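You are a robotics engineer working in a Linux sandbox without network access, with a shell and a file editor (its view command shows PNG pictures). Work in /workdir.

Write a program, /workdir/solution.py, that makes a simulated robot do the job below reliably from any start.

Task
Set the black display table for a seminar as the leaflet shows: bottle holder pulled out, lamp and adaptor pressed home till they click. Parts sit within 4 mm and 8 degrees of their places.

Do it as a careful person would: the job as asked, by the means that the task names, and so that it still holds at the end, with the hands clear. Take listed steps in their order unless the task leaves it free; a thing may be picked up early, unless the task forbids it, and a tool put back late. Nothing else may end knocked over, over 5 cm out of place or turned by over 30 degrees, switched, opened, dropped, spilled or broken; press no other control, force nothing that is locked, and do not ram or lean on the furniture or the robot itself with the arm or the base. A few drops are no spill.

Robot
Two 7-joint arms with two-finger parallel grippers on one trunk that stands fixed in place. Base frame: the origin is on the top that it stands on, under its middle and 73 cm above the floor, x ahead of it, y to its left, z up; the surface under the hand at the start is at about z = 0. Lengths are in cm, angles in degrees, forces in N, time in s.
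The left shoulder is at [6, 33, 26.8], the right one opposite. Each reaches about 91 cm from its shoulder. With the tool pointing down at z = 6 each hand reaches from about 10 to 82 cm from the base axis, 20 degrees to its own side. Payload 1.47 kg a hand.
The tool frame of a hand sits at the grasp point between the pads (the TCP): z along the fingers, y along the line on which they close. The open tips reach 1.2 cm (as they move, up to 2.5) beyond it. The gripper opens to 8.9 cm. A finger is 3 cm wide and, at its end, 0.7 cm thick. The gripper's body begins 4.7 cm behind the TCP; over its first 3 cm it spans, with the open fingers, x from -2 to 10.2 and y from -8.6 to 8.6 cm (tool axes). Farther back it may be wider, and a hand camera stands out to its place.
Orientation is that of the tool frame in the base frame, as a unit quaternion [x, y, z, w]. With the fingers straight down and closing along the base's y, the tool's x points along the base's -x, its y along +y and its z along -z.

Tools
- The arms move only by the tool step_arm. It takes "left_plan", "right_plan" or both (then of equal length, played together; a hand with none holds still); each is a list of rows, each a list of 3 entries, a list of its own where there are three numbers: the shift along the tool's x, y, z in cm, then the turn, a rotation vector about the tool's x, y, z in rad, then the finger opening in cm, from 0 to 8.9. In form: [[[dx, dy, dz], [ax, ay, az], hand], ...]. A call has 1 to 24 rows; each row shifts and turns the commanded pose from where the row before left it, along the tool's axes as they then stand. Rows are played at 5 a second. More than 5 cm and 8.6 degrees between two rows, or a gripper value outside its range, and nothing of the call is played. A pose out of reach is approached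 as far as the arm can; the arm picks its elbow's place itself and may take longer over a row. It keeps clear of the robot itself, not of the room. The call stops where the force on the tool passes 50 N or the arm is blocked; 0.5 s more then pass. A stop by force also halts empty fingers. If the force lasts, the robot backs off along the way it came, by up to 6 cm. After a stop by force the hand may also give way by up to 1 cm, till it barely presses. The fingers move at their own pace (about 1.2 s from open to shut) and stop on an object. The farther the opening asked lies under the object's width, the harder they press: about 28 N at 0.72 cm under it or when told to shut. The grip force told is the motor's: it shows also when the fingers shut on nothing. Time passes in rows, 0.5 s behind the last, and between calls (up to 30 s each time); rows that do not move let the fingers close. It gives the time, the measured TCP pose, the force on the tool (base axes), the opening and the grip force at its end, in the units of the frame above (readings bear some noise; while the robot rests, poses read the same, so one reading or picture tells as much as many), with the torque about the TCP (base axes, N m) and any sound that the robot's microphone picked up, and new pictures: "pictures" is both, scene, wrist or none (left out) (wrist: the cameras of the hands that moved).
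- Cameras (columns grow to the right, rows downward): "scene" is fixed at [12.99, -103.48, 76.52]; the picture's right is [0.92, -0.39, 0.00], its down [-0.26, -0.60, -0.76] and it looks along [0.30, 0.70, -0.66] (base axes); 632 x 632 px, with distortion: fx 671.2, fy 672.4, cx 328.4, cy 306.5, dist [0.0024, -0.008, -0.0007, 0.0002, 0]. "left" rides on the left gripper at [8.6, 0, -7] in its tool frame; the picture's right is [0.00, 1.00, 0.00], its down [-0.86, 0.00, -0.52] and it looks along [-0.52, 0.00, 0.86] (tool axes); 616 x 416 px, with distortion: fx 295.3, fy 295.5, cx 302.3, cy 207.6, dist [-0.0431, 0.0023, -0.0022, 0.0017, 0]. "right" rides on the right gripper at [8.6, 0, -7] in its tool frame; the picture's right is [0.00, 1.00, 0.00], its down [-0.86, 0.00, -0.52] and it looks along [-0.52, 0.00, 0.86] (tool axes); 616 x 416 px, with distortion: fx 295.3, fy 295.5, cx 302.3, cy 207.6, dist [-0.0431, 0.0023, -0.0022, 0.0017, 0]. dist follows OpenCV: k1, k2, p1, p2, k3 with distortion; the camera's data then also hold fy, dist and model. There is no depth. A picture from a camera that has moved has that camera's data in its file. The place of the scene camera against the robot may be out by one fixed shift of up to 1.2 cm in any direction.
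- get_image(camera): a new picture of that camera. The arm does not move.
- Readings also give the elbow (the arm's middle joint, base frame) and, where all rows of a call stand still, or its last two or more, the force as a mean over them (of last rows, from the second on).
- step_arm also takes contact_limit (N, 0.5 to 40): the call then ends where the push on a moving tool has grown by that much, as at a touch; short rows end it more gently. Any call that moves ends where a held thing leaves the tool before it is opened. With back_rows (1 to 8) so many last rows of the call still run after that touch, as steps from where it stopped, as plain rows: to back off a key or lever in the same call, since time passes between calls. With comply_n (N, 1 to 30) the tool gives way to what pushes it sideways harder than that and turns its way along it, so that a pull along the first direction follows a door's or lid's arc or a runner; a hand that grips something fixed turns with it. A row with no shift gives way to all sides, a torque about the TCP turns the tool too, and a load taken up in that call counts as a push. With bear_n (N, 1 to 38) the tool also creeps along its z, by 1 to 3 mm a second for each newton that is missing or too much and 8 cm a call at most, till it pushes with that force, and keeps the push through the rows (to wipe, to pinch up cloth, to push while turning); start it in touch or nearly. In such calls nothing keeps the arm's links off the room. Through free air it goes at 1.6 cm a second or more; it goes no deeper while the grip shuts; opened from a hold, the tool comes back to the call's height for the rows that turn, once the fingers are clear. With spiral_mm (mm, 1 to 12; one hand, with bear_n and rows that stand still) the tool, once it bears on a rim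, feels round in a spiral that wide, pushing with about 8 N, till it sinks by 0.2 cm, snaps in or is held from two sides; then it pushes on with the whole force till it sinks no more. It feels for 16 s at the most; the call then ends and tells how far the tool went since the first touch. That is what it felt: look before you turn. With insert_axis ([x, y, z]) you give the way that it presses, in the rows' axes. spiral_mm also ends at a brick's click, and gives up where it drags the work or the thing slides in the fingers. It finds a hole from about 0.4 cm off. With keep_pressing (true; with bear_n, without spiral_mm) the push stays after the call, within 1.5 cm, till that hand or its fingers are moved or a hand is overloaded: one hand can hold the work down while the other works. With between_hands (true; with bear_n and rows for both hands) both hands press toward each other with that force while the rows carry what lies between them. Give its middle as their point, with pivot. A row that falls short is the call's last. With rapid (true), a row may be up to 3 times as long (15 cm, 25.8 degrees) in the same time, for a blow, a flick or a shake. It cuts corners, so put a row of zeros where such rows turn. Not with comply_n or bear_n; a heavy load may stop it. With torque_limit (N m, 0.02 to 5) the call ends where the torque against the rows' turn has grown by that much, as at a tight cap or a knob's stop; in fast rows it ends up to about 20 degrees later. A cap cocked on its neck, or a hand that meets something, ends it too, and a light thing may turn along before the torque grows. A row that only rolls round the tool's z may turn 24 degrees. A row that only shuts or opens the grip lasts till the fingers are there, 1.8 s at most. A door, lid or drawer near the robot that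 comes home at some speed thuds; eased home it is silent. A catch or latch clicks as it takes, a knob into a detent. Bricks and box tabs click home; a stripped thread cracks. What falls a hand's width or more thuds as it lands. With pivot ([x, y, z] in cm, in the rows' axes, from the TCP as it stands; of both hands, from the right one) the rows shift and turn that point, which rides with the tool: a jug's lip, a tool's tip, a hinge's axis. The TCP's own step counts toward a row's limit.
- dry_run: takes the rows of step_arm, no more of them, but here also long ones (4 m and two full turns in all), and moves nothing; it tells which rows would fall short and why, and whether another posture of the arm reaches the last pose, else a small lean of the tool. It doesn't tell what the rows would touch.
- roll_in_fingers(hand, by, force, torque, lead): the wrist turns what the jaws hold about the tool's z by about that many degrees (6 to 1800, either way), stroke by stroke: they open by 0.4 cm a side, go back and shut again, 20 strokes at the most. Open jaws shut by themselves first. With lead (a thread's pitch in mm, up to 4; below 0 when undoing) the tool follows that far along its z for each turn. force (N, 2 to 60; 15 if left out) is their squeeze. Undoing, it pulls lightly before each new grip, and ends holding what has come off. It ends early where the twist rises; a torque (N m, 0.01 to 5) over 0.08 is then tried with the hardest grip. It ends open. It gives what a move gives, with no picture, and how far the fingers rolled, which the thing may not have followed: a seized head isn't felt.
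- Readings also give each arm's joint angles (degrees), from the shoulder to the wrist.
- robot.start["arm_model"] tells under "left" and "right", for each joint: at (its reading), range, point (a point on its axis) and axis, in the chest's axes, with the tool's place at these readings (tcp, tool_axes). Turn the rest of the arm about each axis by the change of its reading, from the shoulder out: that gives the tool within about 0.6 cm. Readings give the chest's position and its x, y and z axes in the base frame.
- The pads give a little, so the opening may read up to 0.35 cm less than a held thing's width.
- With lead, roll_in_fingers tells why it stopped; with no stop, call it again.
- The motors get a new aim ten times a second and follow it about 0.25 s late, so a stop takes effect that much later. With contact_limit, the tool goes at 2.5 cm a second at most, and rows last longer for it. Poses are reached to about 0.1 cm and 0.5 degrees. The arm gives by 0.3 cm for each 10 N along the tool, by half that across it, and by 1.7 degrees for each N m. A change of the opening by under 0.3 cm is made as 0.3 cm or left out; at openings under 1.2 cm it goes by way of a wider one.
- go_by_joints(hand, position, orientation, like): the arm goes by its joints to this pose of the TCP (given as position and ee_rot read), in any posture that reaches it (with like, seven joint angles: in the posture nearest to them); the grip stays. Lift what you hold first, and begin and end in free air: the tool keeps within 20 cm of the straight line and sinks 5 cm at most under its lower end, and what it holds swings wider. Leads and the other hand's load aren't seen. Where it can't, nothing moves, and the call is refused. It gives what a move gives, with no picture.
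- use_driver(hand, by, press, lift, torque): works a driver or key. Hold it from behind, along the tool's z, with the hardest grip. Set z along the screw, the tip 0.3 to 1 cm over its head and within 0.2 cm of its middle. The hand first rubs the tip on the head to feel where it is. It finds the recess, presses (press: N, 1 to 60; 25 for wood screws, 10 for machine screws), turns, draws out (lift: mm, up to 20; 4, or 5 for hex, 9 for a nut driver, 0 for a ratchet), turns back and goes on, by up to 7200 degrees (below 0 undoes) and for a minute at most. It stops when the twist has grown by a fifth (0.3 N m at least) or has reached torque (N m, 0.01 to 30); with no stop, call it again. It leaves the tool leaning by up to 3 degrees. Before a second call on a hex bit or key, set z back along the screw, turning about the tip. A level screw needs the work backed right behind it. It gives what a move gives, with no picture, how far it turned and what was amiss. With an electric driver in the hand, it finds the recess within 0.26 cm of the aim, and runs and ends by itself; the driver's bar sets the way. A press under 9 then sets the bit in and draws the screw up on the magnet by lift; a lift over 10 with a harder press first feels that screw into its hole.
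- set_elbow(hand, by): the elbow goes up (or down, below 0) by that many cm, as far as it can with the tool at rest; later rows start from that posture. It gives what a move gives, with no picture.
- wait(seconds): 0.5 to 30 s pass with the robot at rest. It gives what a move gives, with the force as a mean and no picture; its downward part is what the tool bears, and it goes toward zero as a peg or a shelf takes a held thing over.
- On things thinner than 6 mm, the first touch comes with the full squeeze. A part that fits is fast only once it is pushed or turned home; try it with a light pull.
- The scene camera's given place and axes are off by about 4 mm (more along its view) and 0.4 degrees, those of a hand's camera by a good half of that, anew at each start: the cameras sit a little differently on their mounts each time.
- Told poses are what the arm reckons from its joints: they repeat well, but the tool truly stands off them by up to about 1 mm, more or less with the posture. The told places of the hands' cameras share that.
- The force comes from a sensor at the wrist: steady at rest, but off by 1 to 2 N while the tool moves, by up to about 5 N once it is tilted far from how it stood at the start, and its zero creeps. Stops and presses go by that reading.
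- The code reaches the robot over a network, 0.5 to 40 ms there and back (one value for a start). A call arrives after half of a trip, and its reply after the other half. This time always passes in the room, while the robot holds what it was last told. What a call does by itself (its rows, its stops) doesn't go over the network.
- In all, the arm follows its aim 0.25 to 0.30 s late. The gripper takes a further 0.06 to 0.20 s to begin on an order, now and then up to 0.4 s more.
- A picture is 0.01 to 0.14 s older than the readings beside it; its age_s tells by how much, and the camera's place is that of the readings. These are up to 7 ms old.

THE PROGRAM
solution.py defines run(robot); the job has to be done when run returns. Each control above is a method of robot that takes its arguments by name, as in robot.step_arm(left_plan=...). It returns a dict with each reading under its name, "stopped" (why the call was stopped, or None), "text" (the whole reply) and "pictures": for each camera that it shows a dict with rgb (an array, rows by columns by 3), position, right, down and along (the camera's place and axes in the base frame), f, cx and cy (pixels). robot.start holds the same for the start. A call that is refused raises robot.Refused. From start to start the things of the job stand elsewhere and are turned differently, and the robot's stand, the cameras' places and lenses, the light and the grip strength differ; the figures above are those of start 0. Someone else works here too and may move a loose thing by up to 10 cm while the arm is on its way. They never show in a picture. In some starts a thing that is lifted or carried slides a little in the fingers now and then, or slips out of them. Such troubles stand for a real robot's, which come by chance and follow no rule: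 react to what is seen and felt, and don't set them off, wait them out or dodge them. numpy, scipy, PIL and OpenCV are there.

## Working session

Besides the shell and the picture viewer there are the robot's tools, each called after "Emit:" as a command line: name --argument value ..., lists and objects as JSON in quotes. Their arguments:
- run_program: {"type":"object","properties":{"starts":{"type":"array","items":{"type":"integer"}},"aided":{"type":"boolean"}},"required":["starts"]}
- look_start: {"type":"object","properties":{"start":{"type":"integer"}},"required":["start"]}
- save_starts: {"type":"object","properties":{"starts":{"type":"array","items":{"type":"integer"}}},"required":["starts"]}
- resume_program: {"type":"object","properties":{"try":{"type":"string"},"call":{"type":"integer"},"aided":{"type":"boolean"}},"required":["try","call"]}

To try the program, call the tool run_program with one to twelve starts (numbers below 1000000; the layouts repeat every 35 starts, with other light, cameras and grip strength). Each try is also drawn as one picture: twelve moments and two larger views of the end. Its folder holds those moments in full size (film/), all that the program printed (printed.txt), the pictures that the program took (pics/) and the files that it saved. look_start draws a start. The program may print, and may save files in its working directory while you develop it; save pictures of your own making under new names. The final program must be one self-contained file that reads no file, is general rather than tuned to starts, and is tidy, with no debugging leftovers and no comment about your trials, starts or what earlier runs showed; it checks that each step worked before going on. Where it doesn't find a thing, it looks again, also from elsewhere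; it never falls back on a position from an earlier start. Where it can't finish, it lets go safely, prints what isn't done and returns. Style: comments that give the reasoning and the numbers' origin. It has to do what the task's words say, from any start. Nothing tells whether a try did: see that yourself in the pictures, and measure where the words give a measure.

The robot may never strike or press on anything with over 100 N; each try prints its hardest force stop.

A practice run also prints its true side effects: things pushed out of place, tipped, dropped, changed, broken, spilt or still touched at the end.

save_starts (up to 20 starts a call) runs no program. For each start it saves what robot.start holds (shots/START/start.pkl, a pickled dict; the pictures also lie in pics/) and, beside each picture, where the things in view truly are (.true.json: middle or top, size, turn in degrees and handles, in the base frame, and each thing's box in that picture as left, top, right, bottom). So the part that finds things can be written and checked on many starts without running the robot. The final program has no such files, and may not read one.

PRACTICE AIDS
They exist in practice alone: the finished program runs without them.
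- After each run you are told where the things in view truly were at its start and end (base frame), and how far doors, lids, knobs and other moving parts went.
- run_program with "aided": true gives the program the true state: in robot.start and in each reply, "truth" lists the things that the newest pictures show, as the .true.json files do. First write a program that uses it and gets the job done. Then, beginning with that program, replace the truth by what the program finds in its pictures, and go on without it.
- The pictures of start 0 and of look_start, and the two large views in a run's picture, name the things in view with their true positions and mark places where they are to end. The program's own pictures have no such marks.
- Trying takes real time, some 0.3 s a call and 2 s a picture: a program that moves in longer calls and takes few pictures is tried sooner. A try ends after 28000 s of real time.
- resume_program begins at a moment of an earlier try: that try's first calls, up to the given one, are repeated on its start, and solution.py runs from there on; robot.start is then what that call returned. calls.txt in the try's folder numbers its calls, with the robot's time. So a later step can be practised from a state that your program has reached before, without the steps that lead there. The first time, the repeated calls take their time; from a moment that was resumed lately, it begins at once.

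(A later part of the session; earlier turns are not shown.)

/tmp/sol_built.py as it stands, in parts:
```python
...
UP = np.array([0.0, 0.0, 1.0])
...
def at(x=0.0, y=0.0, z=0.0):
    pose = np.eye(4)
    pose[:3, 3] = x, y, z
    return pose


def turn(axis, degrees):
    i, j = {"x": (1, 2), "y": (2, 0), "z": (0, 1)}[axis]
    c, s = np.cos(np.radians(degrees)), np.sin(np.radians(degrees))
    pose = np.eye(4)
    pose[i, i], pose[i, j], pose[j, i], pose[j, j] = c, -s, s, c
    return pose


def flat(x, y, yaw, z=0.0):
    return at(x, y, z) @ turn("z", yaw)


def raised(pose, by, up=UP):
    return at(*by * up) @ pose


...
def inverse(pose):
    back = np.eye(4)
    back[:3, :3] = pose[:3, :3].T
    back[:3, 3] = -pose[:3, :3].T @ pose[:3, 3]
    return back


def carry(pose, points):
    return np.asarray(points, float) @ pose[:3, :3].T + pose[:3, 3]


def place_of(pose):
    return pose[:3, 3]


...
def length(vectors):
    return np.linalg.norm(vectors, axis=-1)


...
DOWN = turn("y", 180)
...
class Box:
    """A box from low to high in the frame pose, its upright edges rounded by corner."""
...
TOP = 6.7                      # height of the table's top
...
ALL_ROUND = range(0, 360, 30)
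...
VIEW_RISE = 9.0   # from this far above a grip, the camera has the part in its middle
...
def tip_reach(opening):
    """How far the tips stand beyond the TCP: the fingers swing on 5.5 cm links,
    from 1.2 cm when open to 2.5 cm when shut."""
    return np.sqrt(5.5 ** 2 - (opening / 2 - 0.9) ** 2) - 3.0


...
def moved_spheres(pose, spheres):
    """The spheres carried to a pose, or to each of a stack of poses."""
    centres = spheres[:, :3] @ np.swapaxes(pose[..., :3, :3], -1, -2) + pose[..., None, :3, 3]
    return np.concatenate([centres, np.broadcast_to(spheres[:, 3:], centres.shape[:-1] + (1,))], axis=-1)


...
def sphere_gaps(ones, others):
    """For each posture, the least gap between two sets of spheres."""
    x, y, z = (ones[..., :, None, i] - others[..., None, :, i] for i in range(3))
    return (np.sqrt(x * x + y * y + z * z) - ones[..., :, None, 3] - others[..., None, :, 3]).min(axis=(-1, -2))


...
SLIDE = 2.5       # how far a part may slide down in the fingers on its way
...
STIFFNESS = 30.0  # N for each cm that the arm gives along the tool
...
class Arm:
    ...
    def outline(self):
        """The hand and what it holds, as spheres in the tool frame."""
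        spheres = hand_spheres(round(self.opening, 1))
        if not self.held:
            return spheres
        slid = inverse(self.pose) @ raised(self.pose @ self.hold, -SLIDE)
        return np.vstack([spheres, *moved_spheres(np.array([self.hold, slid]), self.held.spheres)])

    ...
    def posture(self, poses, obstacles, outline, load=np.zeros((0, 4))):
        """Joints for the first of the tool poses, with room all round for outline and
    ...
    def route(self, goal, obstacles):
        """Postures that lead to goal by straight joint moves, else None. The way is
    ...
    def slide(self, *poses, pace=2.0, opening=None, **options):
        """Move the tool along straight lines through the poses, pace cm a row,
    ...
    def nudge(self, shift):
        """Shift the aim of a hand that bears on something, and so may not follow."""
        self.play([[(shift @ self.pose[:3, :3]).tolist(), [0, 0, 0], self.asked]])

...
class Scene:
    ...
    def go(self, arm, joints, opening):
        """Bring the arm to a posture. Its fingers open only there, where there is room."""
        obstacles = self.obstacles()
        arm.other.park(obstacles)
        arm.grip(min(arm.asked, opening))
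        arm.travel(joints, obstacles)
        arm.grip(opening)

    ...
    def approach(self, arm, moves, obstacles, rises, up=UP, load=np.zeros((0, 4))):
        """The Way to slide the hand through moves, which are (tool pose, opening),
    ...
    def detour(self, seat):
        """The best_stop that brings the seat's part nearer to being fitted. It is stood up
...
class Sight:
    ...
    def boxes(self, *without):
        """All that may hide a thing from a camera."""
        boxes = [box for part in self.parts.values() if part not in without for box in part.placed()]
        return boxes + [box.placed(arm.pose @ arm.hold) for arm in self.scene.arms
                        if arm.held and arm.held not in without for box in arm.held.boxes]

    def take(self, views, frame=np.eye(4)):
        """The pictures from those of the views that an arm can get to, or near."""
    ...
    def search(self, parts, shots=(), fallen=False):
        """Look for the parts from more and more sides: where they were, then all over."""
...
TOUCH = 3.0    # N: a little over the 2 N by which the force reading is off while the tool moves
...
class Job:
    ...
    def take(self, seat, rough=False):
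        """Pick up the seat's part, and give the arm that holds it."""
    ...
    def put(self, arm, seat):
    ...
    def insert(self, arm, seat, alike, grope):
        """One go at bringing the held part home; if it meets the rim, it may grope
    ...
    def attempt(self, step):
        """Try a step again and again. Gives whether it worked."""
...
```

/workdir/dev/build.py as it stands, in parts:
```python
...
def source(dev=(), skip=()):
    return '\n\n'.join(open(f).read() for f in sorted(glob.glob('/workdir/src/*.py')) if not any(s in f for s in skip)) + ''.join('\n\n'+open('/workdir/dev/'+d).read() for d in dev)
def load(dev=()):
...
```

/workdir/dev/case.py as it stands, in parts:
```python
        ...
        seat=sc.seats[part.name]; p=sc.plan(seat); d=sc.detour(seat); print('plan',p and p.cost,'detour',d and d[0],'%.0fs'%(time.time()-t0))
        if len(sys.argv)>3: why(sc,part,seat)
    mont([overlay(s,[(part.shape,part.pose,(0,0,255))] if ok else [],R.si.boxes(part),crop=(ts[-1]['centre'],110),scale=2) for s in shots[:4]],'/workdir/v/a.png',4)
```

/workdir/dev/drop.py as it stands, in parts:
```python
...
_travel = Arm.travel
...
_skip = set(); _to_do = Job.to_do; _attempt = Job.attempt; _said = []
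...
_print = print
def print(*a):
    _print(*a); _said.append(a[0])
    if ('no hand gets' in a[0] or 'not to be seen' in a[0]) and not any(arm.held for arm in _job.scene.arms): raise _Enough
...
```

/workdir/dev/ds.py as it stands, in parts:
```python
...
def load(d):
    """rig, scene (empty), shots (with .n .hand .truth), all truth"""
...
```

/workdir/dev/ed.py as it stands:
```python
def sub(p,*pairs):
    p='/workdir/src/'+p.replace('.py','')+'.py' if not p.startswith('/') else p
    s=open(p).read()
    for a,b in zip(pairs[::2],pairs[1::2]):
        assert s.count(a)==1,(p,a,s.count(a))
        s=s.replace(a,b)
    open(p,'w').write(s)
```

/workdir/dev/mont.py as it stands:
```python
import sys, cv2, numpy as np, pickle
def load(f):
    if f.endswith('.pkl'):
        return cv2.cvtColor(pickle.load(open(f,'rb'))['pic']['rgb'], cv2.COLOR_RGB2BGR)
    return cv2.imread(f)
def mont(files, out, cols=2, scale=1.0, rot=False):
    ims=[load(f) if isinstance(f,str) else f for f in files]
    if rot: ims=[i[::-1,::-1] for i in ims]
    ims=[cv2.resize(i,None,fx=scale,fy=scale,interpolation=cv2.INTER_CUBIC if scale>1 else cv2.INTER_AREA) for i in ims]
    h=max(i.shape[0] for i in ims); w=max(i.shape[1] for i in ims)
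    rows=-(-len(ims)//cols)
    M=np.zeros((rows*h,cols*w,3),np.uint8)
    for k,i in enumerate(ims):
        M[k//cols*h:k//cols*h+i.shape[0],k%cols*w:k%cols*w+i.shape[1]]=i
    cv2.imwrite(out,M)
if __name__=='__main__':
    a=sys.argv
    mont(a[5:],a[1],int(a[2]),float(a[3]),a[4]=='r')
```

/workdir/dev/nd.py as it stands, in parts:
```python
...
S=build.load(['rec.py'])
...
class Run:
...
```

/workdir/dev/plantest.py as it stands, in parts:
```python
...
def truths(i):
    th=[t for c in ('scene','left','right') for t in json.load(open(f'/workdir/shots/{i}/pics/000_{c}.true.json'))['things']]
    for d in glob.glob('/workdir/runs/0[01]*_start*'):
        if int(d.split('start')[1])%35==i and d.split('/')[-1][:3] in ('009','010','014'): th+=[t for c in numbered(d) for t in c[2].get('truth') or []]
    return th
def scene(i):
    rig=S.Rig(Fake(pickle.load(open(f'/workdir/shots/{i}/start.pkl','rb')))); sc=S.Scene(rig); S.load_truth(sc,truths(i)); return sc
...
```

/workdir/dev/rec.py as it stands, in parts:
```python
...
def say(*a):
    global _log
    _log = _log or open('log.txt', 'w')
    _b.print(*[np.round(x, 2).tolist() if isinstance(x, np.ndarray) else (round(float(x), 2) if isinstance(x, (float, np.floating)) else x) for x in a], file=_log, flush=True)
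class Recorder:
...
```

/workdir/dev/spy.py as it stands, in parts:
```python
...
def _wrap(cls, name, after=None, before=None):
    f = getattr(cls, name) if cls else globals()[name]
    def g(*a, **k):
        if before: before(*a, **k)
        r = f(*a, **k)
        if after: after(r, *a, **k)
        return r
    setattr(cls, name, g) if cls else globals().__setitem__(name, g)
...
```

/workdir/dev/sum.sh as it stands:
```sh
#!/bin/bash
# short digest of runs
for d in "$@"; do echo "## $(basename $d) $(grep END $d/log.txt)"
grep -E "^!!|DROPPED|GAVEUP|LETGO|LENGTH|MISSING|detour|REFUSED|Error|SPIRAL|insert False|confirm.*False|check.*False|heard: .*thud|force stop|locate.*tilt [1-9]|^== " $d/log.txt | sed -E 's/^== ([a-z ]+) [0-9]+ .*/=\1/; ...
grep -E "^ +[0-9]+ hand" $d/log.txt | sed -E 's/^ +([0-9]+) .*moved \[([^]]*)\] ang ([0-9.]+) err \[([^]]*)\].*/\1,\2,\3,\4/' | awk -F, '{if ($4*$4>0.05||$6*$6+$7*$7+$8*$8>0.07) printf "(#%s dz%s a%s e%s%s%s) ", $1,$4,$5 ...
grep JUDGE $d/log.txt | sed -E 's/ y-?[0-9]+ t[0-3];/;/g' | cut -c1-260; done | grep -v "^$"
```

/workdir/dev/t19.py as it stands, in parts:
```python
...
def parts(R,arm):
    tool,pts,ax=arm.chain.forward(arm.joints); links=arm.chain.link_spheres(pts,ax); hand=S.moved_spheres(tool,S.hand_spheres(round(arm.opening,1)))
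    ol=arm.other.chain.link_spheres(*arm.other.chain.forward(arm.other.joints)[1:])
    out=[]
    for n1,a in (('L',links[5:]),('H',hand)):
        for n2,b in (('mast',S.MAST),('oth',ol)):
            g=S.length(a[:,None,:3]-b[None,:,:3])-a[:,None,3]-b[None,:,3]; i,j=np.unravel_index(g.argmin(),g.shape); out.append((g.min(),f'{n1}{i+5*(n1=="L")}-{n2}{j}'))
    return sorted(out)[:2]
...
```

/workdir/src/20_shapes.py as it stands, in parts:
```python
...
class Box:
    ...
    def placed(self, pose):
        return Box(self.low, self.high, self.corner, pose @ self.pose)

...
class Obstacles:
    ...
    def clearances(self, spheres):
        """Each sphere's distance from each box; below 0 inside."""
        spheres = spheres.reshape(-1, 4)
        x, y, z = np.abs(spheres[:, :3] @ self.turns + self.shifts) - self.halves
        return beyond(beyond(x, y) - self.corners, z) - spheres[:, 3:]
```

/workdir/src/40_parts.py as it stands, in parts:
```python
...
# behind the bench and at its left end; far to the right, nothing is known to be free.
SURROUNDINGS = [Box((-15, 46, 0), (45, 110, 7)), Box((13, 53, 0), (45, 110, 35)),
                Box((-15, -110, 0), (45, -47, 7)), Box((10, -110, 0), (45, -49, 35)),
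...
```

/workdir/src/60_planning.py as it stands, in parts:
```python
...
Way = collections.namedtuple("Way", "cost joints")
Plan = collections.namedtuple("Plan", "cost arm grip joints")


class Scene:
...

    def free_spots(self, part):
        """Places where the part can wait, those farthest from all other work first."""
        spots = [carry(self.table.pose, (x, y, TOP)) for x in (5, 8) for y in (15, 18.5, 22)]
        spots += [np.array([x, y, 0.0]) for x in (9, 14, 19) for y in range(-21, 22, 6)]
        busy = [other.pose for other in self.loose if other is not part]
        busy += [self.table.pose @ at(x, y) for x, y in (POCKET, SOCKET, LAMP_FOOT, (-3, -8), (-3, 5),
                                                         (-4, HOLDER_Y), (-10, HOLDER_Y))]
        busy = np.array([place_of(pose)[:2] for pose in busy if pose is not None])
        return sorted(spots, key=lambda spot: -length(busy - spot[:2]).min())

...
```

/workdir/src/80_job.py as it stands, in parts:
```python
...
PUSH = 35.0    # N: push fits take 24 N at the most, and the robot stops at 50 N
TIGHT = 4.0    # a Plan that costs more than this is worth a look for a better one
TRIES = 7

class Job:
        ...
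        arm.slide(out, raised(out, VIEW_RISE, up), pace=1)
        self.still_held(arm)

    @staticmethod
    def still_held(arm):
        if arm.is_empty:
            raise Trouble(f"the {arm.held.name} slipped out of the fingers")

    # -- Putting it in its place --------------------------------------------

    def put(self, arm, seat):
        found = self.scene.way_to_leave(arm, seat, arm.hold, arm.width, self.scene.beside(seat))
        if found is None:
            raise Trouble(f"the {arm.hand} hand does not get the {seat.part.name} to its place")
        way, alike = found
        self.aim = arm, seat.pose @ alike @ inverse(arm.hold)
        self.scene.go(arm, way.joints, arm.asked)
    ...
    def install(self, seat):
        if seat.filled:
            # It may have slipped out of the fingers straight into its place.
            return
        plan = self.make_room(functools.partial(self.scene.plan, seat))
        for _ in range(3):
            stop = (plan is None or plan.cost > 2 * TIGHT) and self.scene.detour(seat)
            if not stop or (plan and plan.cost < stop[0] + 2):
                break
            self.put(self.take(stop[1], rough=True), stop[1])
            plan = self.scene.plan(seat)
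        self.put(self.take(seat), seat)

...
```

```bash
cd /workdir && for p in "lamp head" phone; do cut -c1-135 "/tmp/f_$p.txt" | sed 's/FAIL no hand gets at the.*/FAIL/; s/base //'; done; grep -h FAIL /tmp/f_{ad,bo,fi,lamp\ p,pen}*.txt | sed 's/FAIL no hand gets at the/F/; s/base //' | cut -c1-110
```

```text
0 L29 st 2 [5, -20, 1] tab [-20, -23] yaw -31 | head:l2.1 OK 2s
1 L16 st 0 [17, -8, 1] tab [-13, -6] yaw -89 | head:l1.6 OK 1s
2 L29 st 4 [12, -19, 1] tab [-13, -22] yaw -158 |  FAIL
3 L28 st 0 [11, -17, 1] tab [-18, -15] yaw 156 | head:l1.5 OK 1s
4 L25 st 4 [26, -18, 1] tab [-4, -16] yaw -35 |  FAIL
5 L23 st 0 [29, -38, 1] tab [-1, -16] yaw -56 |  FAIL
6 L15 st 1 [25, -17, 1] tab [-4, -15] yaw 3 |  FAIL
7 L33 st 2 [27, -53, 8] tab [2, -21] yaw -46 | head:r2.3 ->[19,3,1] head:r3.0 OK 18s
8 L25 st 1 [33, -13, 8] tab [3, -11] yaw 87 |  FAIL
9 L14 st 4 [24, -17, 1] tab [-6, -15] yaw -30 |  FAIL
10 L27 st 4 [24, -24, 1] tab [-1, -17] yaw 49 |  FAIL
11 L4 st 0 [24, -19, 1] tab [-6, -17] yaw -26 | head:l4.3 ->[9,-21,1] head:r5.5 OK 10s
12 L21 st 0 [18, -41, 1] tab [-7, -24] yaw 163 |  FAIL
13 L31 st 4 [29, -14, 1] tab [-1, -12] yaw 103 |  FAIL
14 L5 st 2 [27, -24, 1] tab [-3, -22] yaw -91 |  FAIL
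15 L32 st 2 [4, -50, 1] tab [-25, -18] yaw 53 | head:r10.1 OK 11s
16 L18 st 4 [27, -43, 1] tab [-3, -21] yaw -5 |  FAIL
17 L26 st 2 [19, -19, 1] tab [-11, -17] yaw 91 | head:l1.9 OK 1s
18 L31 st 1 [41, -26, 8] tab [11, -24] yaw 45 |  FAIL
19 L21 st 1 [21, -32, 1] tab [-4, -15] yaw -26 |  FAIL
20 L31 st 1 [32, -14, 8] tab [2, -12] yaw 26 |  FAIL
21 L10 st 4 [35, -20, 8] tab [5, -18] yaw -7 |  FAIL
22 L27 st 4 [25, -11, 1] tab [0, -4] yaw -73 |  FAIL
23 L1 st 0 [28, -37, 1] tab [-2, -15] yaw 149 |  FAIL
0 L29 st 1 [26, -31, 0] tab [1, -34] yaw -66 |  FAIL
1 L16 st 2 [29, -30, 0] tab [0, -28] yaw 152 |  FAIL
2 L29 st 1 [20, -21, 0] tab [-4, -24] yaw -98 |  FAIL
3 L28 st 2 [29, -22, 0] tab [-1, -20] yaw -149 |  FAIL
4 L25 st 2 [21, -23, 0] tab [-9, -21] yaw -35 | phon:l2.6 ->[9,-15,0] phon:r6.8 ->[33,-40,8] phon:r0.1 OK 13s
5 L23 st 2 [28, -52, 0] tab [-2, -30] yaw 138 | phon:r5.0 ->[25,-60,8] phon:r0.3 OK 1s
6 L15 st 1 [37, -34, 0] tab [7, -32] yaw 3 | phon:r3.5 ->[38,20,7] phon:l8.2 ->[34,-38,8] phon:r0.0 OK 21s
7 L33 st 2 [21, -56, 0] tab [-3, -24] yaw -46 | phon:r4.7 ->[33,-10,7] phon:r9.7 ->[33,-69,8] phon:r0.1 OK 10s
8 L25 st 1 [20, -21, 0] tab [-10, -19] yaw -141 | phon:r6.5 ->[33,-40,8] phon:r0.1 OK 8s
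9 L14 st 2 [48, -31, 0] tab [18, -29] yaw -78 |  FAIL
10 L27 st 2 [20, -29, 0] tab [-5, -22] yaw 152 |  FAIL
11 L4 st 1 [35, -24, 7] tab [5, -22] yaw -8 | phon:r5.2 ->[30,-40,8] phon:r0.4 OK 2s
12 L21 st 1 [42, -41, 7] tab [18, -24] yaw 83 |  FAIL
13 L31 st 2 [32, -31, 0] tab [3, -29] yaw -19 | phon:r8.7 ->[9,-15,0] phon:r8.4 ->[32,-40,8] phon:r0.2 OK 11s
14 L5 st 2 [52, -40, 0] tab [22, -38] yaw -177 | phon:r7.0 ->[9,-15,0] phon:r8.3 ->[33,-39,8] phon:r0.1 OK 13s
15 L32 st 2 [47, -70, 0] tab [18, -38] yaw -159 | phon:r3.6 ->[19,3,0] phon:r5.2 ->[33,-67,8] phon:r0.0 OK 12s
16 L18 st 1 [28, -43, 0] tab [-2, -21] yaw -9 |  FAIL
17 L26 st 2 [18, -25, 0] tab [-12, -23] yaw 13 | phon:l6.2 ->[32,-38,8] phon:r0.2 OK 4s
18 L31 st 2 [30, -18, 0] tab [0, -16] yaw 9 |  FAIL
19 L21 st 2 [25, -54, 0] tab [0, -37] yaw -164 |  FAIL
20 L31 st 1 [34, -28, 0] tab [4, -26] yaw 26 |  FAIL
21 L10 st 2 [32, -23, 7] tab [2, -21] yaw 71 | phon:r8.1 FAIL no free way for the right arm 2s
22 L27 st 1 [25, -30, 0] tab [0, -23] yaw -4 |  FAIL
23 L1 st 2 [24, -57, 0] tab [-6, -35] yaw -53 |  FAIL
2 L29 st 3 [22, 3, 3] tab [-3, 0] yaw -158 |  F adaptor 1s
6 L15 st 1 [27, 18, 2] tab [-3, 20] yaw 3 |  F adaptor 0s
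14 L5 st 2 [1, -14, 2] tab [-28, -12] yaw 167 | adap:r8.7 FAIL no free way for the right arm 7s
18 L31 st 1 [28, 9, 2] tab [-1, 11] yaw -157 |  F adaptor 0s
8 L25 st 1 [10, 1, 3] tab [-20, 3] yaw -47 | bott:r14.0 FAIL no free way for the right arm 8s
21 L10 st 1 [18, 33, 3] tab [-12, 35] yaw -117 | bott:r11.0 FAIL no free way for the right arm 9s
22 L27 st 1 [10, 13, 3] tab [-14, 20] yaw 165 |  F bottle 0s
2 L29 st 1 [24, 15, 1] tab [-1, 12] yaw -144 |  F first marker 0s
6 L15 st 1 [52, 27, 1] tab [22, 29] yaw -54 |  F first marker 0s
10 L27 st 1 [33, 22, 1] tab [9, 29] yaw -175 |  F first marker 0s
15 L32 st 1 [30, -28, 1] tab [0, 4] yaw -154 |  F first marker 0s
22 L27 st 1 [31, 22, 1] tab [6, 29] yaw 165 |  F first marker 0s
0 L29 st 1 [35, -26, 1] tab [10, -29] yaw 12 |  F lamp post 0s
1 L16 st 1 [43, -30, 1] tab [13, -29] yaw 112 |  F lamp post 0s
6 L15 st 1 [43, 29, 1] tab [14, 31] yaw -77 |  F lamp post 0s
8 L25 st 1 [53, 16, 7] tab [23, 18] yaw 172 |  F lamp post 0s
19 L21 st 1 [53, 11, 1] tab [28, 28] yaw 112 |  F lamp post 0s
2 L29 st 0 [9, 0, 2] tab [-16, -3] yaw -132 |  F pen block 1s
18 L31 st 1 [28, 24, 2] tab [-2, 26] yaw -157 |  F pen block 1s
```

```bash
cd /workdir && sed -n '137,176p' src/20_shapes.py; cat dev/build.py; python3 - <<'E'
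import sys; sys.path.insert(0,'/workdir/dev')
from ed import sub
sub('60_planning','''    def free_spots(self, part):''','''    def shifts_to_open(self, part, obstacles):
        """Level shifts that give a hand more room at the part without drawing it
        into anything or off its surface, the best first."""
        spheres = moved_spheres(part.pose, part.spheres)
        foot = np.array([[*place_of(part.pose)[:2], (spheres[:, 2] - spheres[:, 3]).min(), 0]])

        def room(shift):
            # 5 cm over the part the hand is at its widest, and so far it stands out beside it.
            return min(obstacles.clearances(spheres + shift + [0, 0, 5, 0]).min(), sphere_gaps(spheres + shift, self.body) - 4)

        shifts = [turn("z", yaw)[:, 0] * distance for distance in (4, 8, 12) for yaw in ALL_ROUND]
        shifts = [shift for shift in shifts if room(shift) > room(0) + 1 and obstacles.clearances(foot + shift).min() < 1
                  and obstacles.clearances(np.linspace(spheres, spheres + shift, 9)[1:] + [0, 0, 0.5, 0]).min() > 0]
        return [shift[:3] for shift in sorted(shifts, key=lambda shift: length(shift) / 8 - room(shift))]

    def plan_drag(self, part):
        """How the shut fingertips can draw a low, hemmed-in part into the open: the arm,
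        its joints, and the tool's poses on the part before and after. Else None."""
        obstacles, corners = self.obstacles(part), part.boxes[0].placed(part.pose).corners
        middle = np.r_[corners[:, :2].mean(axis=0), corners[:, 2].max()]
        spots = np.unique((middle + (corners - middle) * [0.6, 0.6, 0]).round(1), axis=0)
        shifts = self.shifts_to_open(part, obstacles)[:6] if np.ptp(corners[:, 2]) < TOP else []
        for pitch, shift, spot, yaw in itertools.product((0, 30, 45, 60), shifts, [middle, *spots], ALL_ROUND):
            # A pitched hand reaches under the table's edge, and bears with its tips' lower corners.
            tool = at(*spot) @ turn("z", yaw) @ DOWN @ turn("y", pitch) @ at(1.2 * bool(pitch), 0, -tip_reach(0))
            for arm in self.arms:
                way = self.approach(arm, [(tool, 0), (at(*shift) @ tool, 0)], obstacles, [VIEW_RISE], -tool[:3, 2])
                if way and way.cost < 2 * TIGHT:
                    return arm, way.joints, tool, at(*shift) @ tool
        return None

    def free_spots(self, part):''','''Plan = collections.namedtuple("Plan", "cost arm grip joints")
''','''Plan = collections.namedtuple("Plan", "cost arm grip joints")
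TIGHT = 4.0    # a Plan that costs more than this is worth a look for a better one
''')
sub('80_job','''TIGHT = 4.0    # a Plan that costs more than this is worth a look for a better one
''','',
'''    # -- Putting it in its place ----''','''    def drag(self, part):
        """Draw the part into the open under the fingertips. Gives whether that could be tried."""
        found = self.scene.plan_drag(part)
        if found:
            arm, joints, start, end = found
            self.aim, self.busy = (arm, start), part
            self.scene.go(arm, joints, 0)
            arm.slide(raised(start, 1), pace=1)
            if arm.slide(raised(start, -1.5), pace=0.25, contact_limit=TOUCH):
                arm.nudge(-TOUCH / STIFFNESS * UP)
                arm.slide(at(*place_of(end) - place_of(start)) @ arm.pose, pace=0.5, contact_limit=15)
            arm.slide(raised(arm.pose, VIEW_RISE, -start[:3, 2]), pace=1)
            self.sight.search([part], fallen=True)
        return bool(found)

    # -- Putting it in its place ----''',
'''        for _ in range(3):
            stop = (plan is None or plan.cost > 2 * TIGHT) and self.scene.detour(seat)
            if not stop or (plan and plan.cost < stop[0] + 2):
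                break
            self.put(self.take(stop[1], rough=True), stop[1])
            plan = self.scene.plan(seat)
''','''        for _ in range(5):
            stop = (plan is None or plan.cost > 2 * TIGHT) and self.scene.detour(seat)
            if stop and (plan is None or plan.cost > stop[0] + 2):
                self.put(self.take(stop[1], rough=True), stop[1])
            elif plan or not self.drag(seat.part):
                break
            plan = self.scene.plan(seat)
''')
sub('/workdir/dev/case.py',"        if len(sys.argv)>3:","        if not p and not d: g=sc.plan_drag(part); print('drag',g and (g[0].hand,S.carry(tb,S.place_of(g[2])),g[2][:3,2],S.place_of(g[3])-S.place_of(g[2])),'%.0fs'%(time.time()-t0))\n        if len(sys.argv)>3:")
E
export OMP_NUM_THREADS=1 OPENBLAS_NUM_THREADS=1; (for c in "208 427" "212 692" ; do set -- $c; echo "$c $(python3 dev/case.py 022_start$1 $2)"; done > /tmp/o1 &  for c in "209 554"  "208 326" ; do set -- $c; echo "$c $(python3 dev/case.py 022_start$1 $2 $3)"; done > /tmp/o2; wait); cat /tmp/o1 /tmp/o2 | sed 's/np.float64//g; s/array//g' | cut -c1-200
```

```text
    def hides(self, eye, points, margin=0.0):
        """Which of the points lie behind this box, seen from the eye."""
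        back = inverse(self.pose)
        start = carry(back, eye)
        ray = carry(back, points) - start
        ray[np.abs(ray) < 1e-9] = 1e-9
        one, other = (self.low - margin - start) / ray, (self.high + margin - start) / ray
        enter, leave = np.minimum(one, other).max(axis=1), np.maximum(one, other).min(axis=1)
        return (enter < leave) & (leave > 0) & (enter < 1 - (0.05 + 2 * margin) / length(ray))

    def spheres(self):
        """The box filled with spheres, for a thing that the hand carries."""
        size = self.high - self.low
        radius = max(min(size.min() / 2, 0.8), min(self.corner, size.min() / 2))
        steps = [np.linspace(low + radius, high - radius, int(np.ceil((high - low - 2 * radius) / 1.5 - 1e-6)) + 1)
                 for low, high in zip(self.low, self.high)]
        centres = carry(self.pose, list(itertools.product(*steps)))
        return np.column_stack([centres, np.full(len(centres), radius)])


def beyond(a, b):
    """The distance from a square corner, of a point that lies a and b outside its two sides."""
    return np.sqrt(np.maximum(a, 0) ** 2 + np.maximum(b, 0) ** 2) + np.minimum(np.maximum(a, b), 0)


class Obstacles:
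    """Boxes, stacked so that many spheres can be tested against them at once."""

    def __init__(self, boxes):
        backs = np.array([at(*-(box.low + box.high) / 2) @ inverse(box.pose) for box in boxes])
        self.turns, self.shifts = backs[:, :3, :3].transpose(1, 2, 0).copy(), backs[:, :3, 3].T[:, None]
        self.corners = np.array([box.corner for box in boxes])
        self.halves = np.array([(box.high - box.low) / 2 - [box.corner, box.corner, 0] for box in boxes]).T[:, None]

    def clearances(self, spheres):
        """Each sphere's distance from each box; below 0 inside."""
        spheres = spheres.reshape(-1, 4)
        x, y, z = np.abs(spheres[:, :3] @ self.turns + self.shifts) - self.halves
        return beyond(beyond(x, y) - self.corners, z) - spheres[:, 3:]
import glob,sys
def source(dev=(), skip=()):
    return '\n\n'.join(open(f).read() for f in sorted(glob.glob('/workdir/src/*.py')) if not any(s in f for s in skip)) + ''.join('\n\n'+open('/workdir/dev/'+d).read() for d in dev)
def load(dev=()):
    import types
    m=types.ModuleType('sol'); src=source(dev); open('/tmp/sol_built.py','w').write(src)
    exec(compile(src,'/tmp/sol_built.py','exec'),m.__dict__); sys.modules['sol']=m; return m
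if __name__=='__main__':
    open('/workdir/solution.py','w').write(source(sys.argv[1:]))
208 427 found (([ -2.71, -18.88,   1.  ]), ([-0., -0.,  1.]), 71) true (([ -2.66, -18.79,   1.  ]), -109.0, 0) table at [ 24.64 -32.    -0.  ] 18s
tell [0.0, 0.0]
plan None detour 13.939257904264819 19s
212 692 found (([ -7.79, -25.91,   0.51]), ([ 0.01, -1.  ,  0.  ]), 95) true (([ -7.82, -25.91,   0.4 ]), 95.0, 90) table at [29.65 -2.   -0.  ] 10s
tell [(1.6), (-1.6), (-1.6), (1.6)]
plan None detour None 10s
drag ('left', ([ -7.79, -25.91,   3.39]), ([-0.,  0., -1.]), ([-6.  , 10.39,  0.  ])) 10s
209 554 found (([ -3.56, -21.34,   1.3 ]), ([ 0.,  1., -0.]), -100) true (([ -3.49, -21.27,   1.3 ]), -100.0, 90) table at [ 29.62 -22.03  -0.  ] 21s
tell [15.0, 11.1]
plan None detour None 21s
drag ('right', ([ -3.69, -25.47,   5.03]), ([ 0.,  0., -1.]), ([-4.,  0.,  0.])) 22s
208 326 found (([-0.1 , 25.12,  1.5 ]), ([-0.,  1.,  0.]), 71) true (([-0.12, 25.2 ,  1.5 ]), 71.0, 90) table at [ 24.64 -32.    -0.  ] 10s
tell [6.1, -1.1, -0.1, -1.7]
plan None detour None 10s
drag ('left', ([-2.22, 24.41,  5.43]), ([ 0.,  0., -1.]), ([-6.93,  4.  ,  0.  ])) 10s
```

```bash
cd /workdir && cat > dev/mkres.py <<'E'
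"""mkres.py run:call ... : dev/res.py restores the scene of that moment and installs the fallen part"""
from nd import *
import base64,zlib
cases={}
for a in sys.argv[1:]:
    run,n=a.split(':'); n=int(n); R=Run(run); note=[x for x in R.notes if x['n']<n][-1]; R.at(n)
    st={k:v for k,v in R.C[0][2].items() if k in('arm_model','chest position','chest axes')}
    stand=next((x['poses'][note['part']] for x in R.notes if x['part']==note['part']),None)
    cases[round(R.rig.reading['clock'])]=dict(start=st,poses=note['poses'],cams=note['cams'],part=note['part'],stand=stand)
open('/workdir/dev/res.py','w').write('''import base64,zlib
_CASES=_pickle.loads(zlib.decompress(base64.b64decode(%r)))
def run(robot):
    global _R,_job
    c=_CASES[min(_CASES,key=lambda t:abs(t-robot.start['clock']))]
    _R=Recorder(robot); _R.start={**c['start'],**robot.start}; _job=Job(_R); sc=_job.scene
    for n,p in c['poses'].items(): sc.parts[n].pose=p
    for a in sc.arms: a.camera.error,a.camera.gain=c['cams'][a.hand]
    for s in sc.seats.values(): s.clicked=s.part.name!=c['part']
    part=_job.busy=sc.parts[c['part']]
    if part.is_thin: part.stand=c['stand']
    try: say('RESULT',_job.attempt(functools.partial(_job.install,sc.seats[part.name])),sc.seats[part.name].filled)
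    except Exception: say(_tb.format_exc()); raise
    finally: _pickle.dump(_notes, open('notes.pkl', 'wb')); say('END', _job.rig.reading.get('clock'), 'cpu', _time.process_time())
_wrap(Job,'drag',lambda r,s,part: say('  DRAG',part.name,r))
'''%base64.b64encode(zlib.compress(pickle.dumps(cases))))
print(list(cases))
E
for s in "209 554" "208 326" "212 692" "204 92"; do set -- $s; grep -A3 "DROPPED.* $2 " runs/022_start$1/log.txt | cut -c1-100; sed -n "$(($2+1)),$(($2+3))p" runs/022_start$1/calls.txt | tr '\n' ';'; done; python3 dev/mkres.py 022_start209:555 022_start208:327 022_start212:693 022_start204:93; python3 dev/build.py rec.py spy.py res.py
```

```text
DROPPED lamp head 554 from [6.0, -16.0, 26.0] to [([-3.5, -21.3, 1.3], -100.0, 90)]
!! 554 Trouble: the lamp head was let fall
  LETGO lamp head True [37.04, -44.48, 28.44]
  568 locate lamp head 4 ([-3.6, -21.3, 1.3], 'up', [0.0, 1.0, -0.0]) err [-0.07, -0.06, 0.0] yaw 0.
555 848.8 s step_arm;556 852.2 s go_by_joints;557 854.4 s step_arm;DROPPED adaptor 326 from [-3.0, 27.0, 12.0] to [([-0.1, 25.2, 1.5], 71.0, 90)]
!! 326 Trouble: the adaptor was let fall
  LETGO adaptor True [21.46, -5.22, 14.71]
  340 locate adaptor 4 ([-0.1, 25.1, 1.5], 'up', [-0.0, 1.0, 0.0]) err [0.02, -0.09, -0.0] yaw 0.2 t
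327 534.1 s step_arm;328 538.8 s go_by_joints;329 540.8 s step_arm;DROPPED phone 692 from [4.0, -29.0, 25.0] to [([-7.8, -25.9, 0.4], 95.0, 90)]
!! 692 Trouble: the phone was let fall
  LETGO phone True [33.69, -30.91, 31.23]
  707 locate phone 4 ([-7.8, -25.9, 0.5], 'up', [0.01, -1.0, 0.0]) err [0.03, 0.0, 0.11] yaw -0.1 ti
693 1064.2 s step_arm;694 1066.8 s go_by_joints;695 1069.4 s go_by_joints;DROPPED pen block 92 from [-14.0, -9.0, 13.0] to [([-15.6, -11.9, 3.0], -61.0, 90)]
!! 92 Trouble: the pen block was let fall
  LETGO pen block True [11.3, -6.68, 16.5]
  106 locate pen block 4 ([-15.8, -11.7, 3.0], 'up', [-1.0, -0.0, 0.0]) err [-0.19, 0.2, -0.0] yaw 2
93 170.4 s step_arm;94 172.3 s go_by_joints;95 174.2 s step_arm;[849, 534, 1064, 170]
```

Emit:
resume_program --try "022_start208" --call 327 --aided true

```text
start 208: the program ran to its end; ended at 1195 s after 417 calls; force stops 0; side effects: none; picture: runs/023_start208/film.png
truly, at the start (base frame, cm): small bottle middle [9.2, -17.6, 8.3], turned -78.0 degrees; display tablet middle [33.3, -64.6, 8.1], turned 0.0 degrees; phone middle [33.3, -69.3, 8.2], turned 0.0 degrees; board marker middle [38.2, 3.1, 7.1], turned -86.0 degrees; board marker middle [38.7, -2.9, 7.1], turned -86.0 degrees; pen block middle [20.0, -23.8, 2.2], turned -115.0 degrees; lamp post middle [47.9, -2.4, 9.7], turned -86.0 degrees; lamp head middle [17.6, -56.1, 1.0], turned 73.0 degrees; mains adaptor middle [21.5, -5.2, 3.0], turned 60.0 degrees; grey castor wheel middle [13.3, -81.8, 0.9], turned -90.0 degrees; display table bottle holder middle [30.5, -13.6, 5.0], slid to 0.0 (shut 0.0, open 8.6); grey castor wheel middle [13.3, -90.2, 0.9], turned -90.0 degrees; marker board middle [43.2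, 0.2, 1.8], turned -86.0 degrees; castor stem middle [13.3, -97.5, 2.8], turned -90.0 degrees; castor body middle [27.5, -87.3, 2.8], turned -90.0 degrees; body rest middle [28.0, -87.2, 1.5], turned -90.0 degrees
truly, at the end (base frame, cm): small bottle middle [9.2, -17.6, 8.3], turned -78.0 degrees; display tablet middle [33.3, -64.6, 8.1], turned 0.0 degrees; phone middle [33.3, -69.3, 8.2], turned 0.0 degrees; board marker middle [43.1, 10.8, 1.3], turned 34.0 degrees; board marker middle [37.5, -36.2, 7.6], turned 45.0 degrees; pen block middle [34.6, -24.8, 7.8], turned 90.0 degrees; lamp post middle [47.9, -2.4, 9.7], turned -86.0 degrees; lamp head middle [17.6, -56.1, 1.0], turned 73.0 degrees; mains adaptor middle [21.5, 6.7, 1.5], turned 60.0 degrees; model table middle [22.5, 17.5, 3.0], turned -91.0 degrees; model table rest middle [22.4, 23.1, 1.4], turned -90.0 degrees; display table bottle holder middle [30.5, -13.6, 5.0], slid to 0.0 (shut 0.0, open 8.6); model tablet middle [22.6, 31.4, 3.0], turned -90.0 degrees; model sign middle [17.8, 31.4, 2.7], turned -90.0 degrees; model bottle middle [26.8, 31.4, 3.5], turned -90.0 degrees; marker board middle [43.1, 0.3, 1.8], turned -86.0 degrees
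truly, parts that move: display table bottle holder slides from 0 (shut) to 86 (open) mm: 0 at the start, 0 to 0 on the way, 0 at the end
Trouble: the adaptor did not go home
Trouble: the left hand does not get the adaptor to its place
Trouble: the adaptor did not go home
Trouble: the adaptor did not go home
Trouble: the fingers met something at the adaptor
Trouble: the adaptor did not stay where it was put
Trouble: the adaptor did not stay where it was put
```

```bash
cd /workdir && cut -c1-170 runs/023_start208/log.txt | grep -v "shift \[" | head -70; grep JUDGE runs/022_start208/log.txt
```

```text
  MISSING ['second marker']
  13 locate adaptor 4 ([-6.8, 11.1, 1.5], 'up', [-0.0, 1.0, -0.0]) err [-0.05, -0.04, -0.0] yaw -0.3 tilt 90
  13 locate second marker 4 ([18.4, 42.8, 1.3], 'up', [0.02, 0.99, -0.1]) err [-0.11, 0.0, -0.02] yaw 0.0 tilt 96
  13 ends adaptor 170.72 171.0
== adaptor 13 546.1 cpu 18.99
  detour adaptor (np.float64(14.5), [19.0, 9.0, 1.5])
  plan adaptor left 7.3 width 5.9 tilt 0.0
  30 check adaptor True 0.58/92 err [-0.09, -0.08, -0.0] yaw -0.5 tilt 90
  33 check adaptor True 0.57/93 err [-0.05, -0.1, -0.0] yaw 1.2 tilt 90
  38 rest 0.56/62 moved [-0.02, 0.01, 0.0] ang 0.0 err [-0.07, 0.01, 0.0] yaw 1.3 tilt 90
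  44 hand 0.74/90 0.75 moved [0.0, 0.0, 0.0] ang 0.0 err [-0.08, -0.05, -0.01] yaw 1.1 tilt 90
   # 45 step_arm 621.7 stopped in row 16 (left hand): TOUCH
  47 hand 0.72/90 0.73 moved [0.0, 0.0, 0.0] ang 0.0 err [-0.04, 0.02, 0.01] yaw 1.7 tilt 90
   # 48 step_arm 623.8 stopped in row 2 (left hand): TOUCH
   # 49 step_arm 624.8 stopped in row 2 (left hand): TOUCH
  51 hand 0.73/90 0.73 moved [0.0, 0.0, 0.0] ang 0.0 err [-0.1, 0.06, 0.08] yaw 0.9 tilt 91
   # 52 step_arm 627.1 stopped in row 3 (left hand): TOUCH
  52 insert False off [-0.01, -0.1, 1.12]
  55 hand 0.72/90 0.71 moved [0.0, 0.0, 0.0] ang 0.0 err [-0.08, -0.07, 0.03] yaw 0.9 tilt 91
   # 56 step_arm 635.1 stopped in row 15 (left hand): TOUCH
  58 hand 0.73/89 0.73 moved [0.0, 0.0, 0.0] ang 0.0 err [-0.06, 0.01, 0.07] yaw 0.9 tilt 91
   # 59 step_arm 637.2 stopped in row 2 (left hand): TOUCH
   # 60 step_arm 638.1 stopped in row 2 (left hand): TOUCH
  62 hand 0.75/89 0.76 moved [0.0, 0.0, 0.0] ang 0.0 err [-0.08, 0.01, 0.07] yaw 1.2 tilt 91
   # 63 step_arm 640.4 stopped in row 3 (left hand): TOUCH
  63 insert False off [-0.04, -0.04, 1.13]
  66 hand 0.75/90 0.73 moved [0.0, 0.0, 0.0] ang 0.0 err [-0.04, 0.02, 0.03] yaw 1.2 tilt 91
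   # 67 step_arm 648.4 stopped in row 15 (left hand): TOUCH
  69 hand 0.75/89 0.74 moved [0.0, 0.0, 0.0] ang 0.0 err [-0.07, 0.01, 0.08] yaw 1.2 tilt 91
   # 70 step_arm 650.5 stopped in row 2 (left hand): TOUCH
   # 71 step_arm 651.5 stopped in row 2 (left hand): TOUCH
  73 hand 0.73/89 0.74 moved [0.0, 0.0, 0.0] ang 0.0 err [-0.07, 0.01, 0.0] yaw 0.7 tilt 91
   # 74 step_arm 653.8 stopped in row 3 (left hand): TOUCH
  74 insert False off [0.05, -0.15, 1.1]
!! 75 Trouble: the adaptor did not go home
  LETGO adaptor False [18.17, 7.93, 9.37]
  82 hand 0.56/90 0.58 moved [0.0, 0.0, 0.0] ang 0.0 err [-0.08, 0.03, -0.01] yaw 1.1 tilt 91
  85 hand 0.47/82 0.49 moved [0.0, 0.0, 0.0] ang 0.0 err [-0.03, 0.02, 0.02] yaw 0.3 tilt 91
   # 87 step_arm 672.3 stopped in row 4 (left hand): TOUCH
  87 insert True off [0.01, -0.03, 0.1]
  91 confirm adaptor True 1.00/42 off 0.15 0.9 err [-0.12, -0.1, -0.08] yaw 0.3 tilt 90
== adaptor 91 676.5 cpu 26.19
  detour adaptor (np.float64(14.6), [19.0, 9.0, 1.5])
  plan adaptor left 7.45 width 5.9 tilt 0.94
  94 check adaptor True 0.60/92 err [-0.21, -0.08, -0.08] yaw -0.9 tilt 90
  97 check adaptor True 0.55/93 err [-0.2, -0.07, -0.08] yaw 0.4 tilt 90
  102 rest 0.55/53 moved [0.07, 0.02, 0.0] ang 0.0 err [-0.15, -0.03, 0.07] yaw -0.1 tilt 90
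!! 103 Trouble: the left hand does not get the adaptor to its place
  LETGO adaptor False [18.83, -21.12, 11.47]
   # 116 step_arm 708.4 stopped in row 24 (left hand): TOUCH
  MISSING ['first marker']
  143 locate adaptor 4 ([-6.8, 11.1, 1.5], 'up', [-0.0, 1.0, -0.0]) err [-0.03, -0.05, -0.0] yaw -0.4 tilt 90
  143 locate first marker 4 ([13.0, -4.3, 7.4], 'up', [-0.0, 1.0, 0.0]) err [0.11, -0.08, -0.2] yaw 0.0 tilt 88
  143 ends adaptor 171.57 172.0
== adaptor 143 754.6 cpu 51.73
  detour adaptor (np.float64(14.4), [19.0, 9.0, 1.5])
  plan adaptor left 7.25 width 5.9 tilt 0.0
  159 check adaptor True 0.60/92 err [-0.1, -0.07, -0.0] yaw -0.5 tilt 90
  162 check adaptor True 0.58/93 err [-0.07, -0.07, -0.0] yaw 1.2 tilt 90
  167 rest 0.46/41 moved [0.02, 0.01, -0.0] ang 0.0 err [-0.04, -0.02, 0.01] yaw 1.3 tilt 90
  173 hand 0.73/77 0.74 moved [0.0, 0.0, 0.0] ang 0.0 err [-0.09, -0.01, -0.03] yaw 1.2 tilt 90
   # 174 step_arm 833.8 stopped in row 16 (left hand): TOUCH
  176 hand 0.73/76 0.72 moved [0.0, 0.0, 0.0] ang 0.0 err [-0.02, -0.01, 0.02] yaw 0.7 tilt 90
   # 177 step_arm 835.9 stopped in row 2 (left hand): TOUCH
   # 178 step_arm 836.9 stopped in row 2 (left hand): TOUCH
  180 hand 0.75/76 0.75 moved [0.0, 0.0, 0.0] ang 0.0 err [-0.09, 0.06, 0.06] yaw 0.8 tilt 91
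   # 181 step_arm 839.2 stopped in row 3 (left hand): TOUCH
  181 insert False off [0.03, -0.01, 1.14]
  184 hand 0.71/77 0.72 moved [0.0, 0.0, 0.0] ang 0.0 err [-0.14, 0.03, -0.03] yaw 0.9 tilt 91
   # 185 step_arm 847.4 stopped in row 16 (left hand): TOUCH
JUDGE bloc [9.9,6.9,6.9] y90 t0; mark [9.9,8.6,11.4] y-10 t0; mark [9.9,5.3,11.4] y5 t0; adap [-0.2,25.2,1.5] y71 t90; post [9.9,-22.3,12.7] y0 t0; head [10.0,-16.8,21.0] y-91 t0; bott [-15.5,14.4,8.3] y-78 t0; tabl [-0.8,-1.5,11.2] y90 t34; phon [-0.6,-18.5,11.5] y90 t32
```

View /workdir/runs/023_start208/film.png

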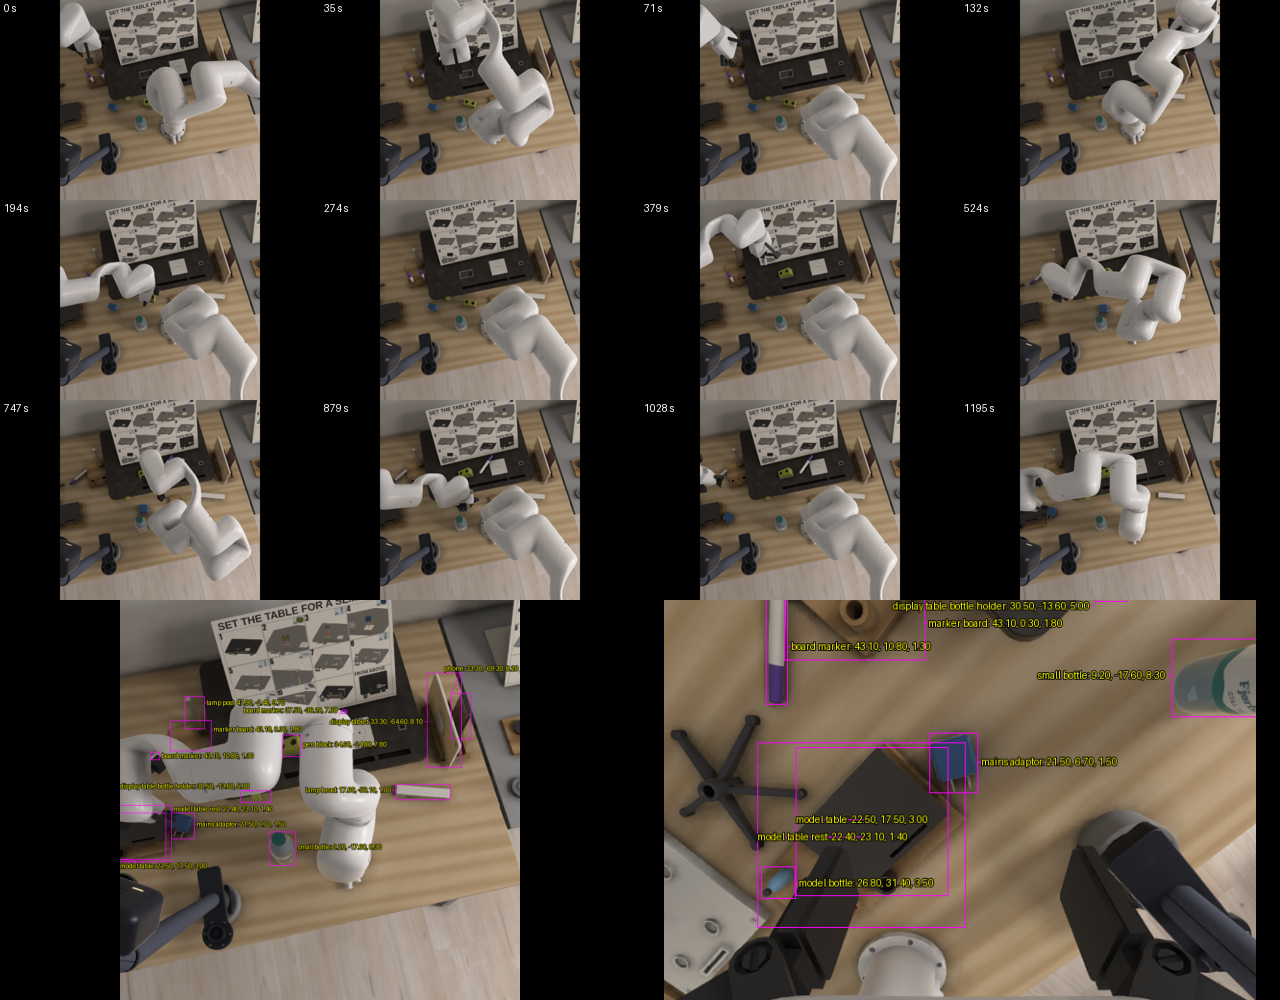

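```bash
cd /workdir && python3 - <<'E'
import pickle,numpy as np,collections
TR=pickle.load(open('dev/truths.pkl','rb'))
own={'pen block','mains adaptor','lamp post','lamp head','small bottle','display tablet','phone','marker board','device block','adaptor rest','board marker','display table bottle holder'}
D=collections.defaultdict(list)
for i in (TR if isinstance(TR,dict) else range(len(TR))):
    T=TR[i]; h=[t for t in T if t['name']=='display table bottle holder']
    if not h: continue
    o=np.array(h[0]['centre'])-[5.8,18.35,0]
    for t in T:
        if 'size' not in t or 'centre' not in t: continue
        c=np.array(t['centre'])-[o[0],o[1],0]; s=np.array(t['size'][:2])/2; a=np.radians(t['yaw']); ex=abs(np.cos(a))*s[0]+abs(np.sin(a))*s[1]; ey=abs(np.sin(a))*s[0]+abs(np.cos(a))*s[1]
        D[t['name'],int(np.sign(c[1]))*(t['name'] not in own)].append([c[0]-ex,c[0]+ex,c[1]-ey,c[1]+ey,c[2]+t['size'][2]/2,*c[:2]])
for k,v in sorted(D.items(),key=lambda kv:np.abs(np.array(kv[1])[:,2:4]).min()):
    v=np.array(v)
    if np.abs(v[:,2:4]).min()<52: print(k,len(v),'x %.0f..%.0f y %.1f..%.1f top %.1f'%(v[:,0].min(),v[:,1].max(),v[:,2].min(),v[:,3].max(),v[:,4].max()), 'cy %.1f..%.1f'%(v[:,6].min(),v[:,6].max()))
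print([t for t in TR[33] if t['name']=='model table'][:1])
E
```

```text
('pen block', 0) 34 x -25..2 y -34.6..33.9 top 4.4 cy -31.4..30.9
('mains adaptor', 0) 56 x -23..15 y -25.7..34.3 top 32.6 cy -23.8..31.8
('lamp head', 0) 36 x -28..1 y -31.1..-0.8 top 2.0 cy -25.8..-7.8
('small bottle', 0) 33 x -24..29 y -4.2..40.8 top 16.6 cy -0.1..37.7
('adaptor rest', 0) 32 x -8..-0 y -9.3..-2.4 top 2.5 cy -5.9..-5.6
('leaflet', 1) 23 x 14..43 y -21.3..103.3 top 33.2 cy 0.2..82.3
('leaflet', -1) 19 x 13..39 y -97.0..21.0 top 33.2 cy -76.0..-0.3
('device block', 0) 25 x -10..22 y -41.2..-23.7 top 3.0 cy -35.9..-31.1
('display tablet', 0) 36 x -15..24 y -35.5..-24.2 top 15.0 cy -33.9..-28.3
('marker board', 0) 34 x -1..31 y 24.8..48.5 top 3.6 cy 31.7..40.9
('board marker', 0) 69 x 1..20 y 27.5..45.7 top 13.0 cy 28.4..44.9
('lamp post', 0) 37 x 10..26 y 27.9..40.1 top 18.2 cy 28.6..39.4
('phone', 0) 36 x -8..17 y -39.2..-31.7 top 15.2 cy -38.6..-33.0
('model table rest', 1) 26 x -9..4 y 42.3..67.9 top 2.8 cy 55.1..55.2
('model table', 1) 37 x -9..4 y 43.5..57.3 top 3.5 cy 50.4..50.5
('grey castor wheel', -1) 33 x -14..-9 y -61.0..-47.1 top 1.8 cy -58.2..-49.8
('model star base', 1) 25 x 7..22 y 50.7..67.0 top 4.4 cy 58.9..58.9
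('body rest', -1) 12 x -2..9 y -59.8..-50.8 top 3.0 cy -55.2..-55.2
[{'name': 'model table', 'centre': [22.2, 18.4, 2.7], 'size': [13.7, 12.7, 1.6], 'yaw': -90.0, 'tilt': 0, 'foot_top_z': [1.9, 3.5]}]
```

```bash
cd /workdir && python3 - <<'E'
import sys; sys.path.insert(0,'/workdir/dev')
from ed import sub
sub('40_parts','''SURROUNDINGS = [Box((-15, 46, 0), (45, 110, 7)), Box((13, 53, 0), (45, 110, 35)),''','''SURROUNDINGS = [Box((-15, 42, 0), (5, 46, 4)), Box((-15, 46, 0), (45, 110, 7)), Box((13, 53, 0), (45, 110, 35)),''')
sub('/workdir/dev/spy.py',"def print(*a):","_wrap(Job, 'drag', lambda r, s, part: say('  DRAG', part.name, r))\n_wrap(Scene, 'plan_drag', lambda r, s, part: r and say('  dragplan', r[0].hand, carry(inverse(s.table.pose), place_of(r[2])), r[2][:3, 2], place_of(r[3]) - place_of(r[2])))\ndef print(*a):")
sub('/workdir/dev/sum.sh','DROPPED|','DROPPED|dragplan|')
E
cat > dev/edge.py <<'E'
# ---- development only: let parts fall by the table's edge
DROP = ['adaptor', 'lamp post', 'lamp head', 'phone', 'first marker', 'pen block']
def _due(arm, phase):
    global _rng
    _rng = _rng or np.random.default_rng(int(_R.start['pictures']['scene']['rgb'].astype(int).sum()))
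    if phase == 'way' or not arm.held or arm.held.name not in DROP or arm.held.name in _dropped: return False
    sc = _job.scene; part = arm.held
    for _ in range(60):
        pose = sc.table.pose @ flat(_rng.uniform(-3.5, -1), _rng.uniform(-24, 10), _rng.uniform(0, 360), 8.5 - part.boxes[0].low[2] + SLIDE)
        found = arm.posture([pose @ inverse(arm.hold)], sc.obstacles(), arm.outline())
        if found and arm.route(found[0], sc.obstacles()):
            _travel(arm, found[0], sc.obstacles()); return True
    return False
_skip.update(['put the second marker in its place', 'put the bottle in its place', 'pull the bottle holder out'])
E
python3 dev/build.py rec.py spy.py drop.py edge.py
```

```text
(no output)
```

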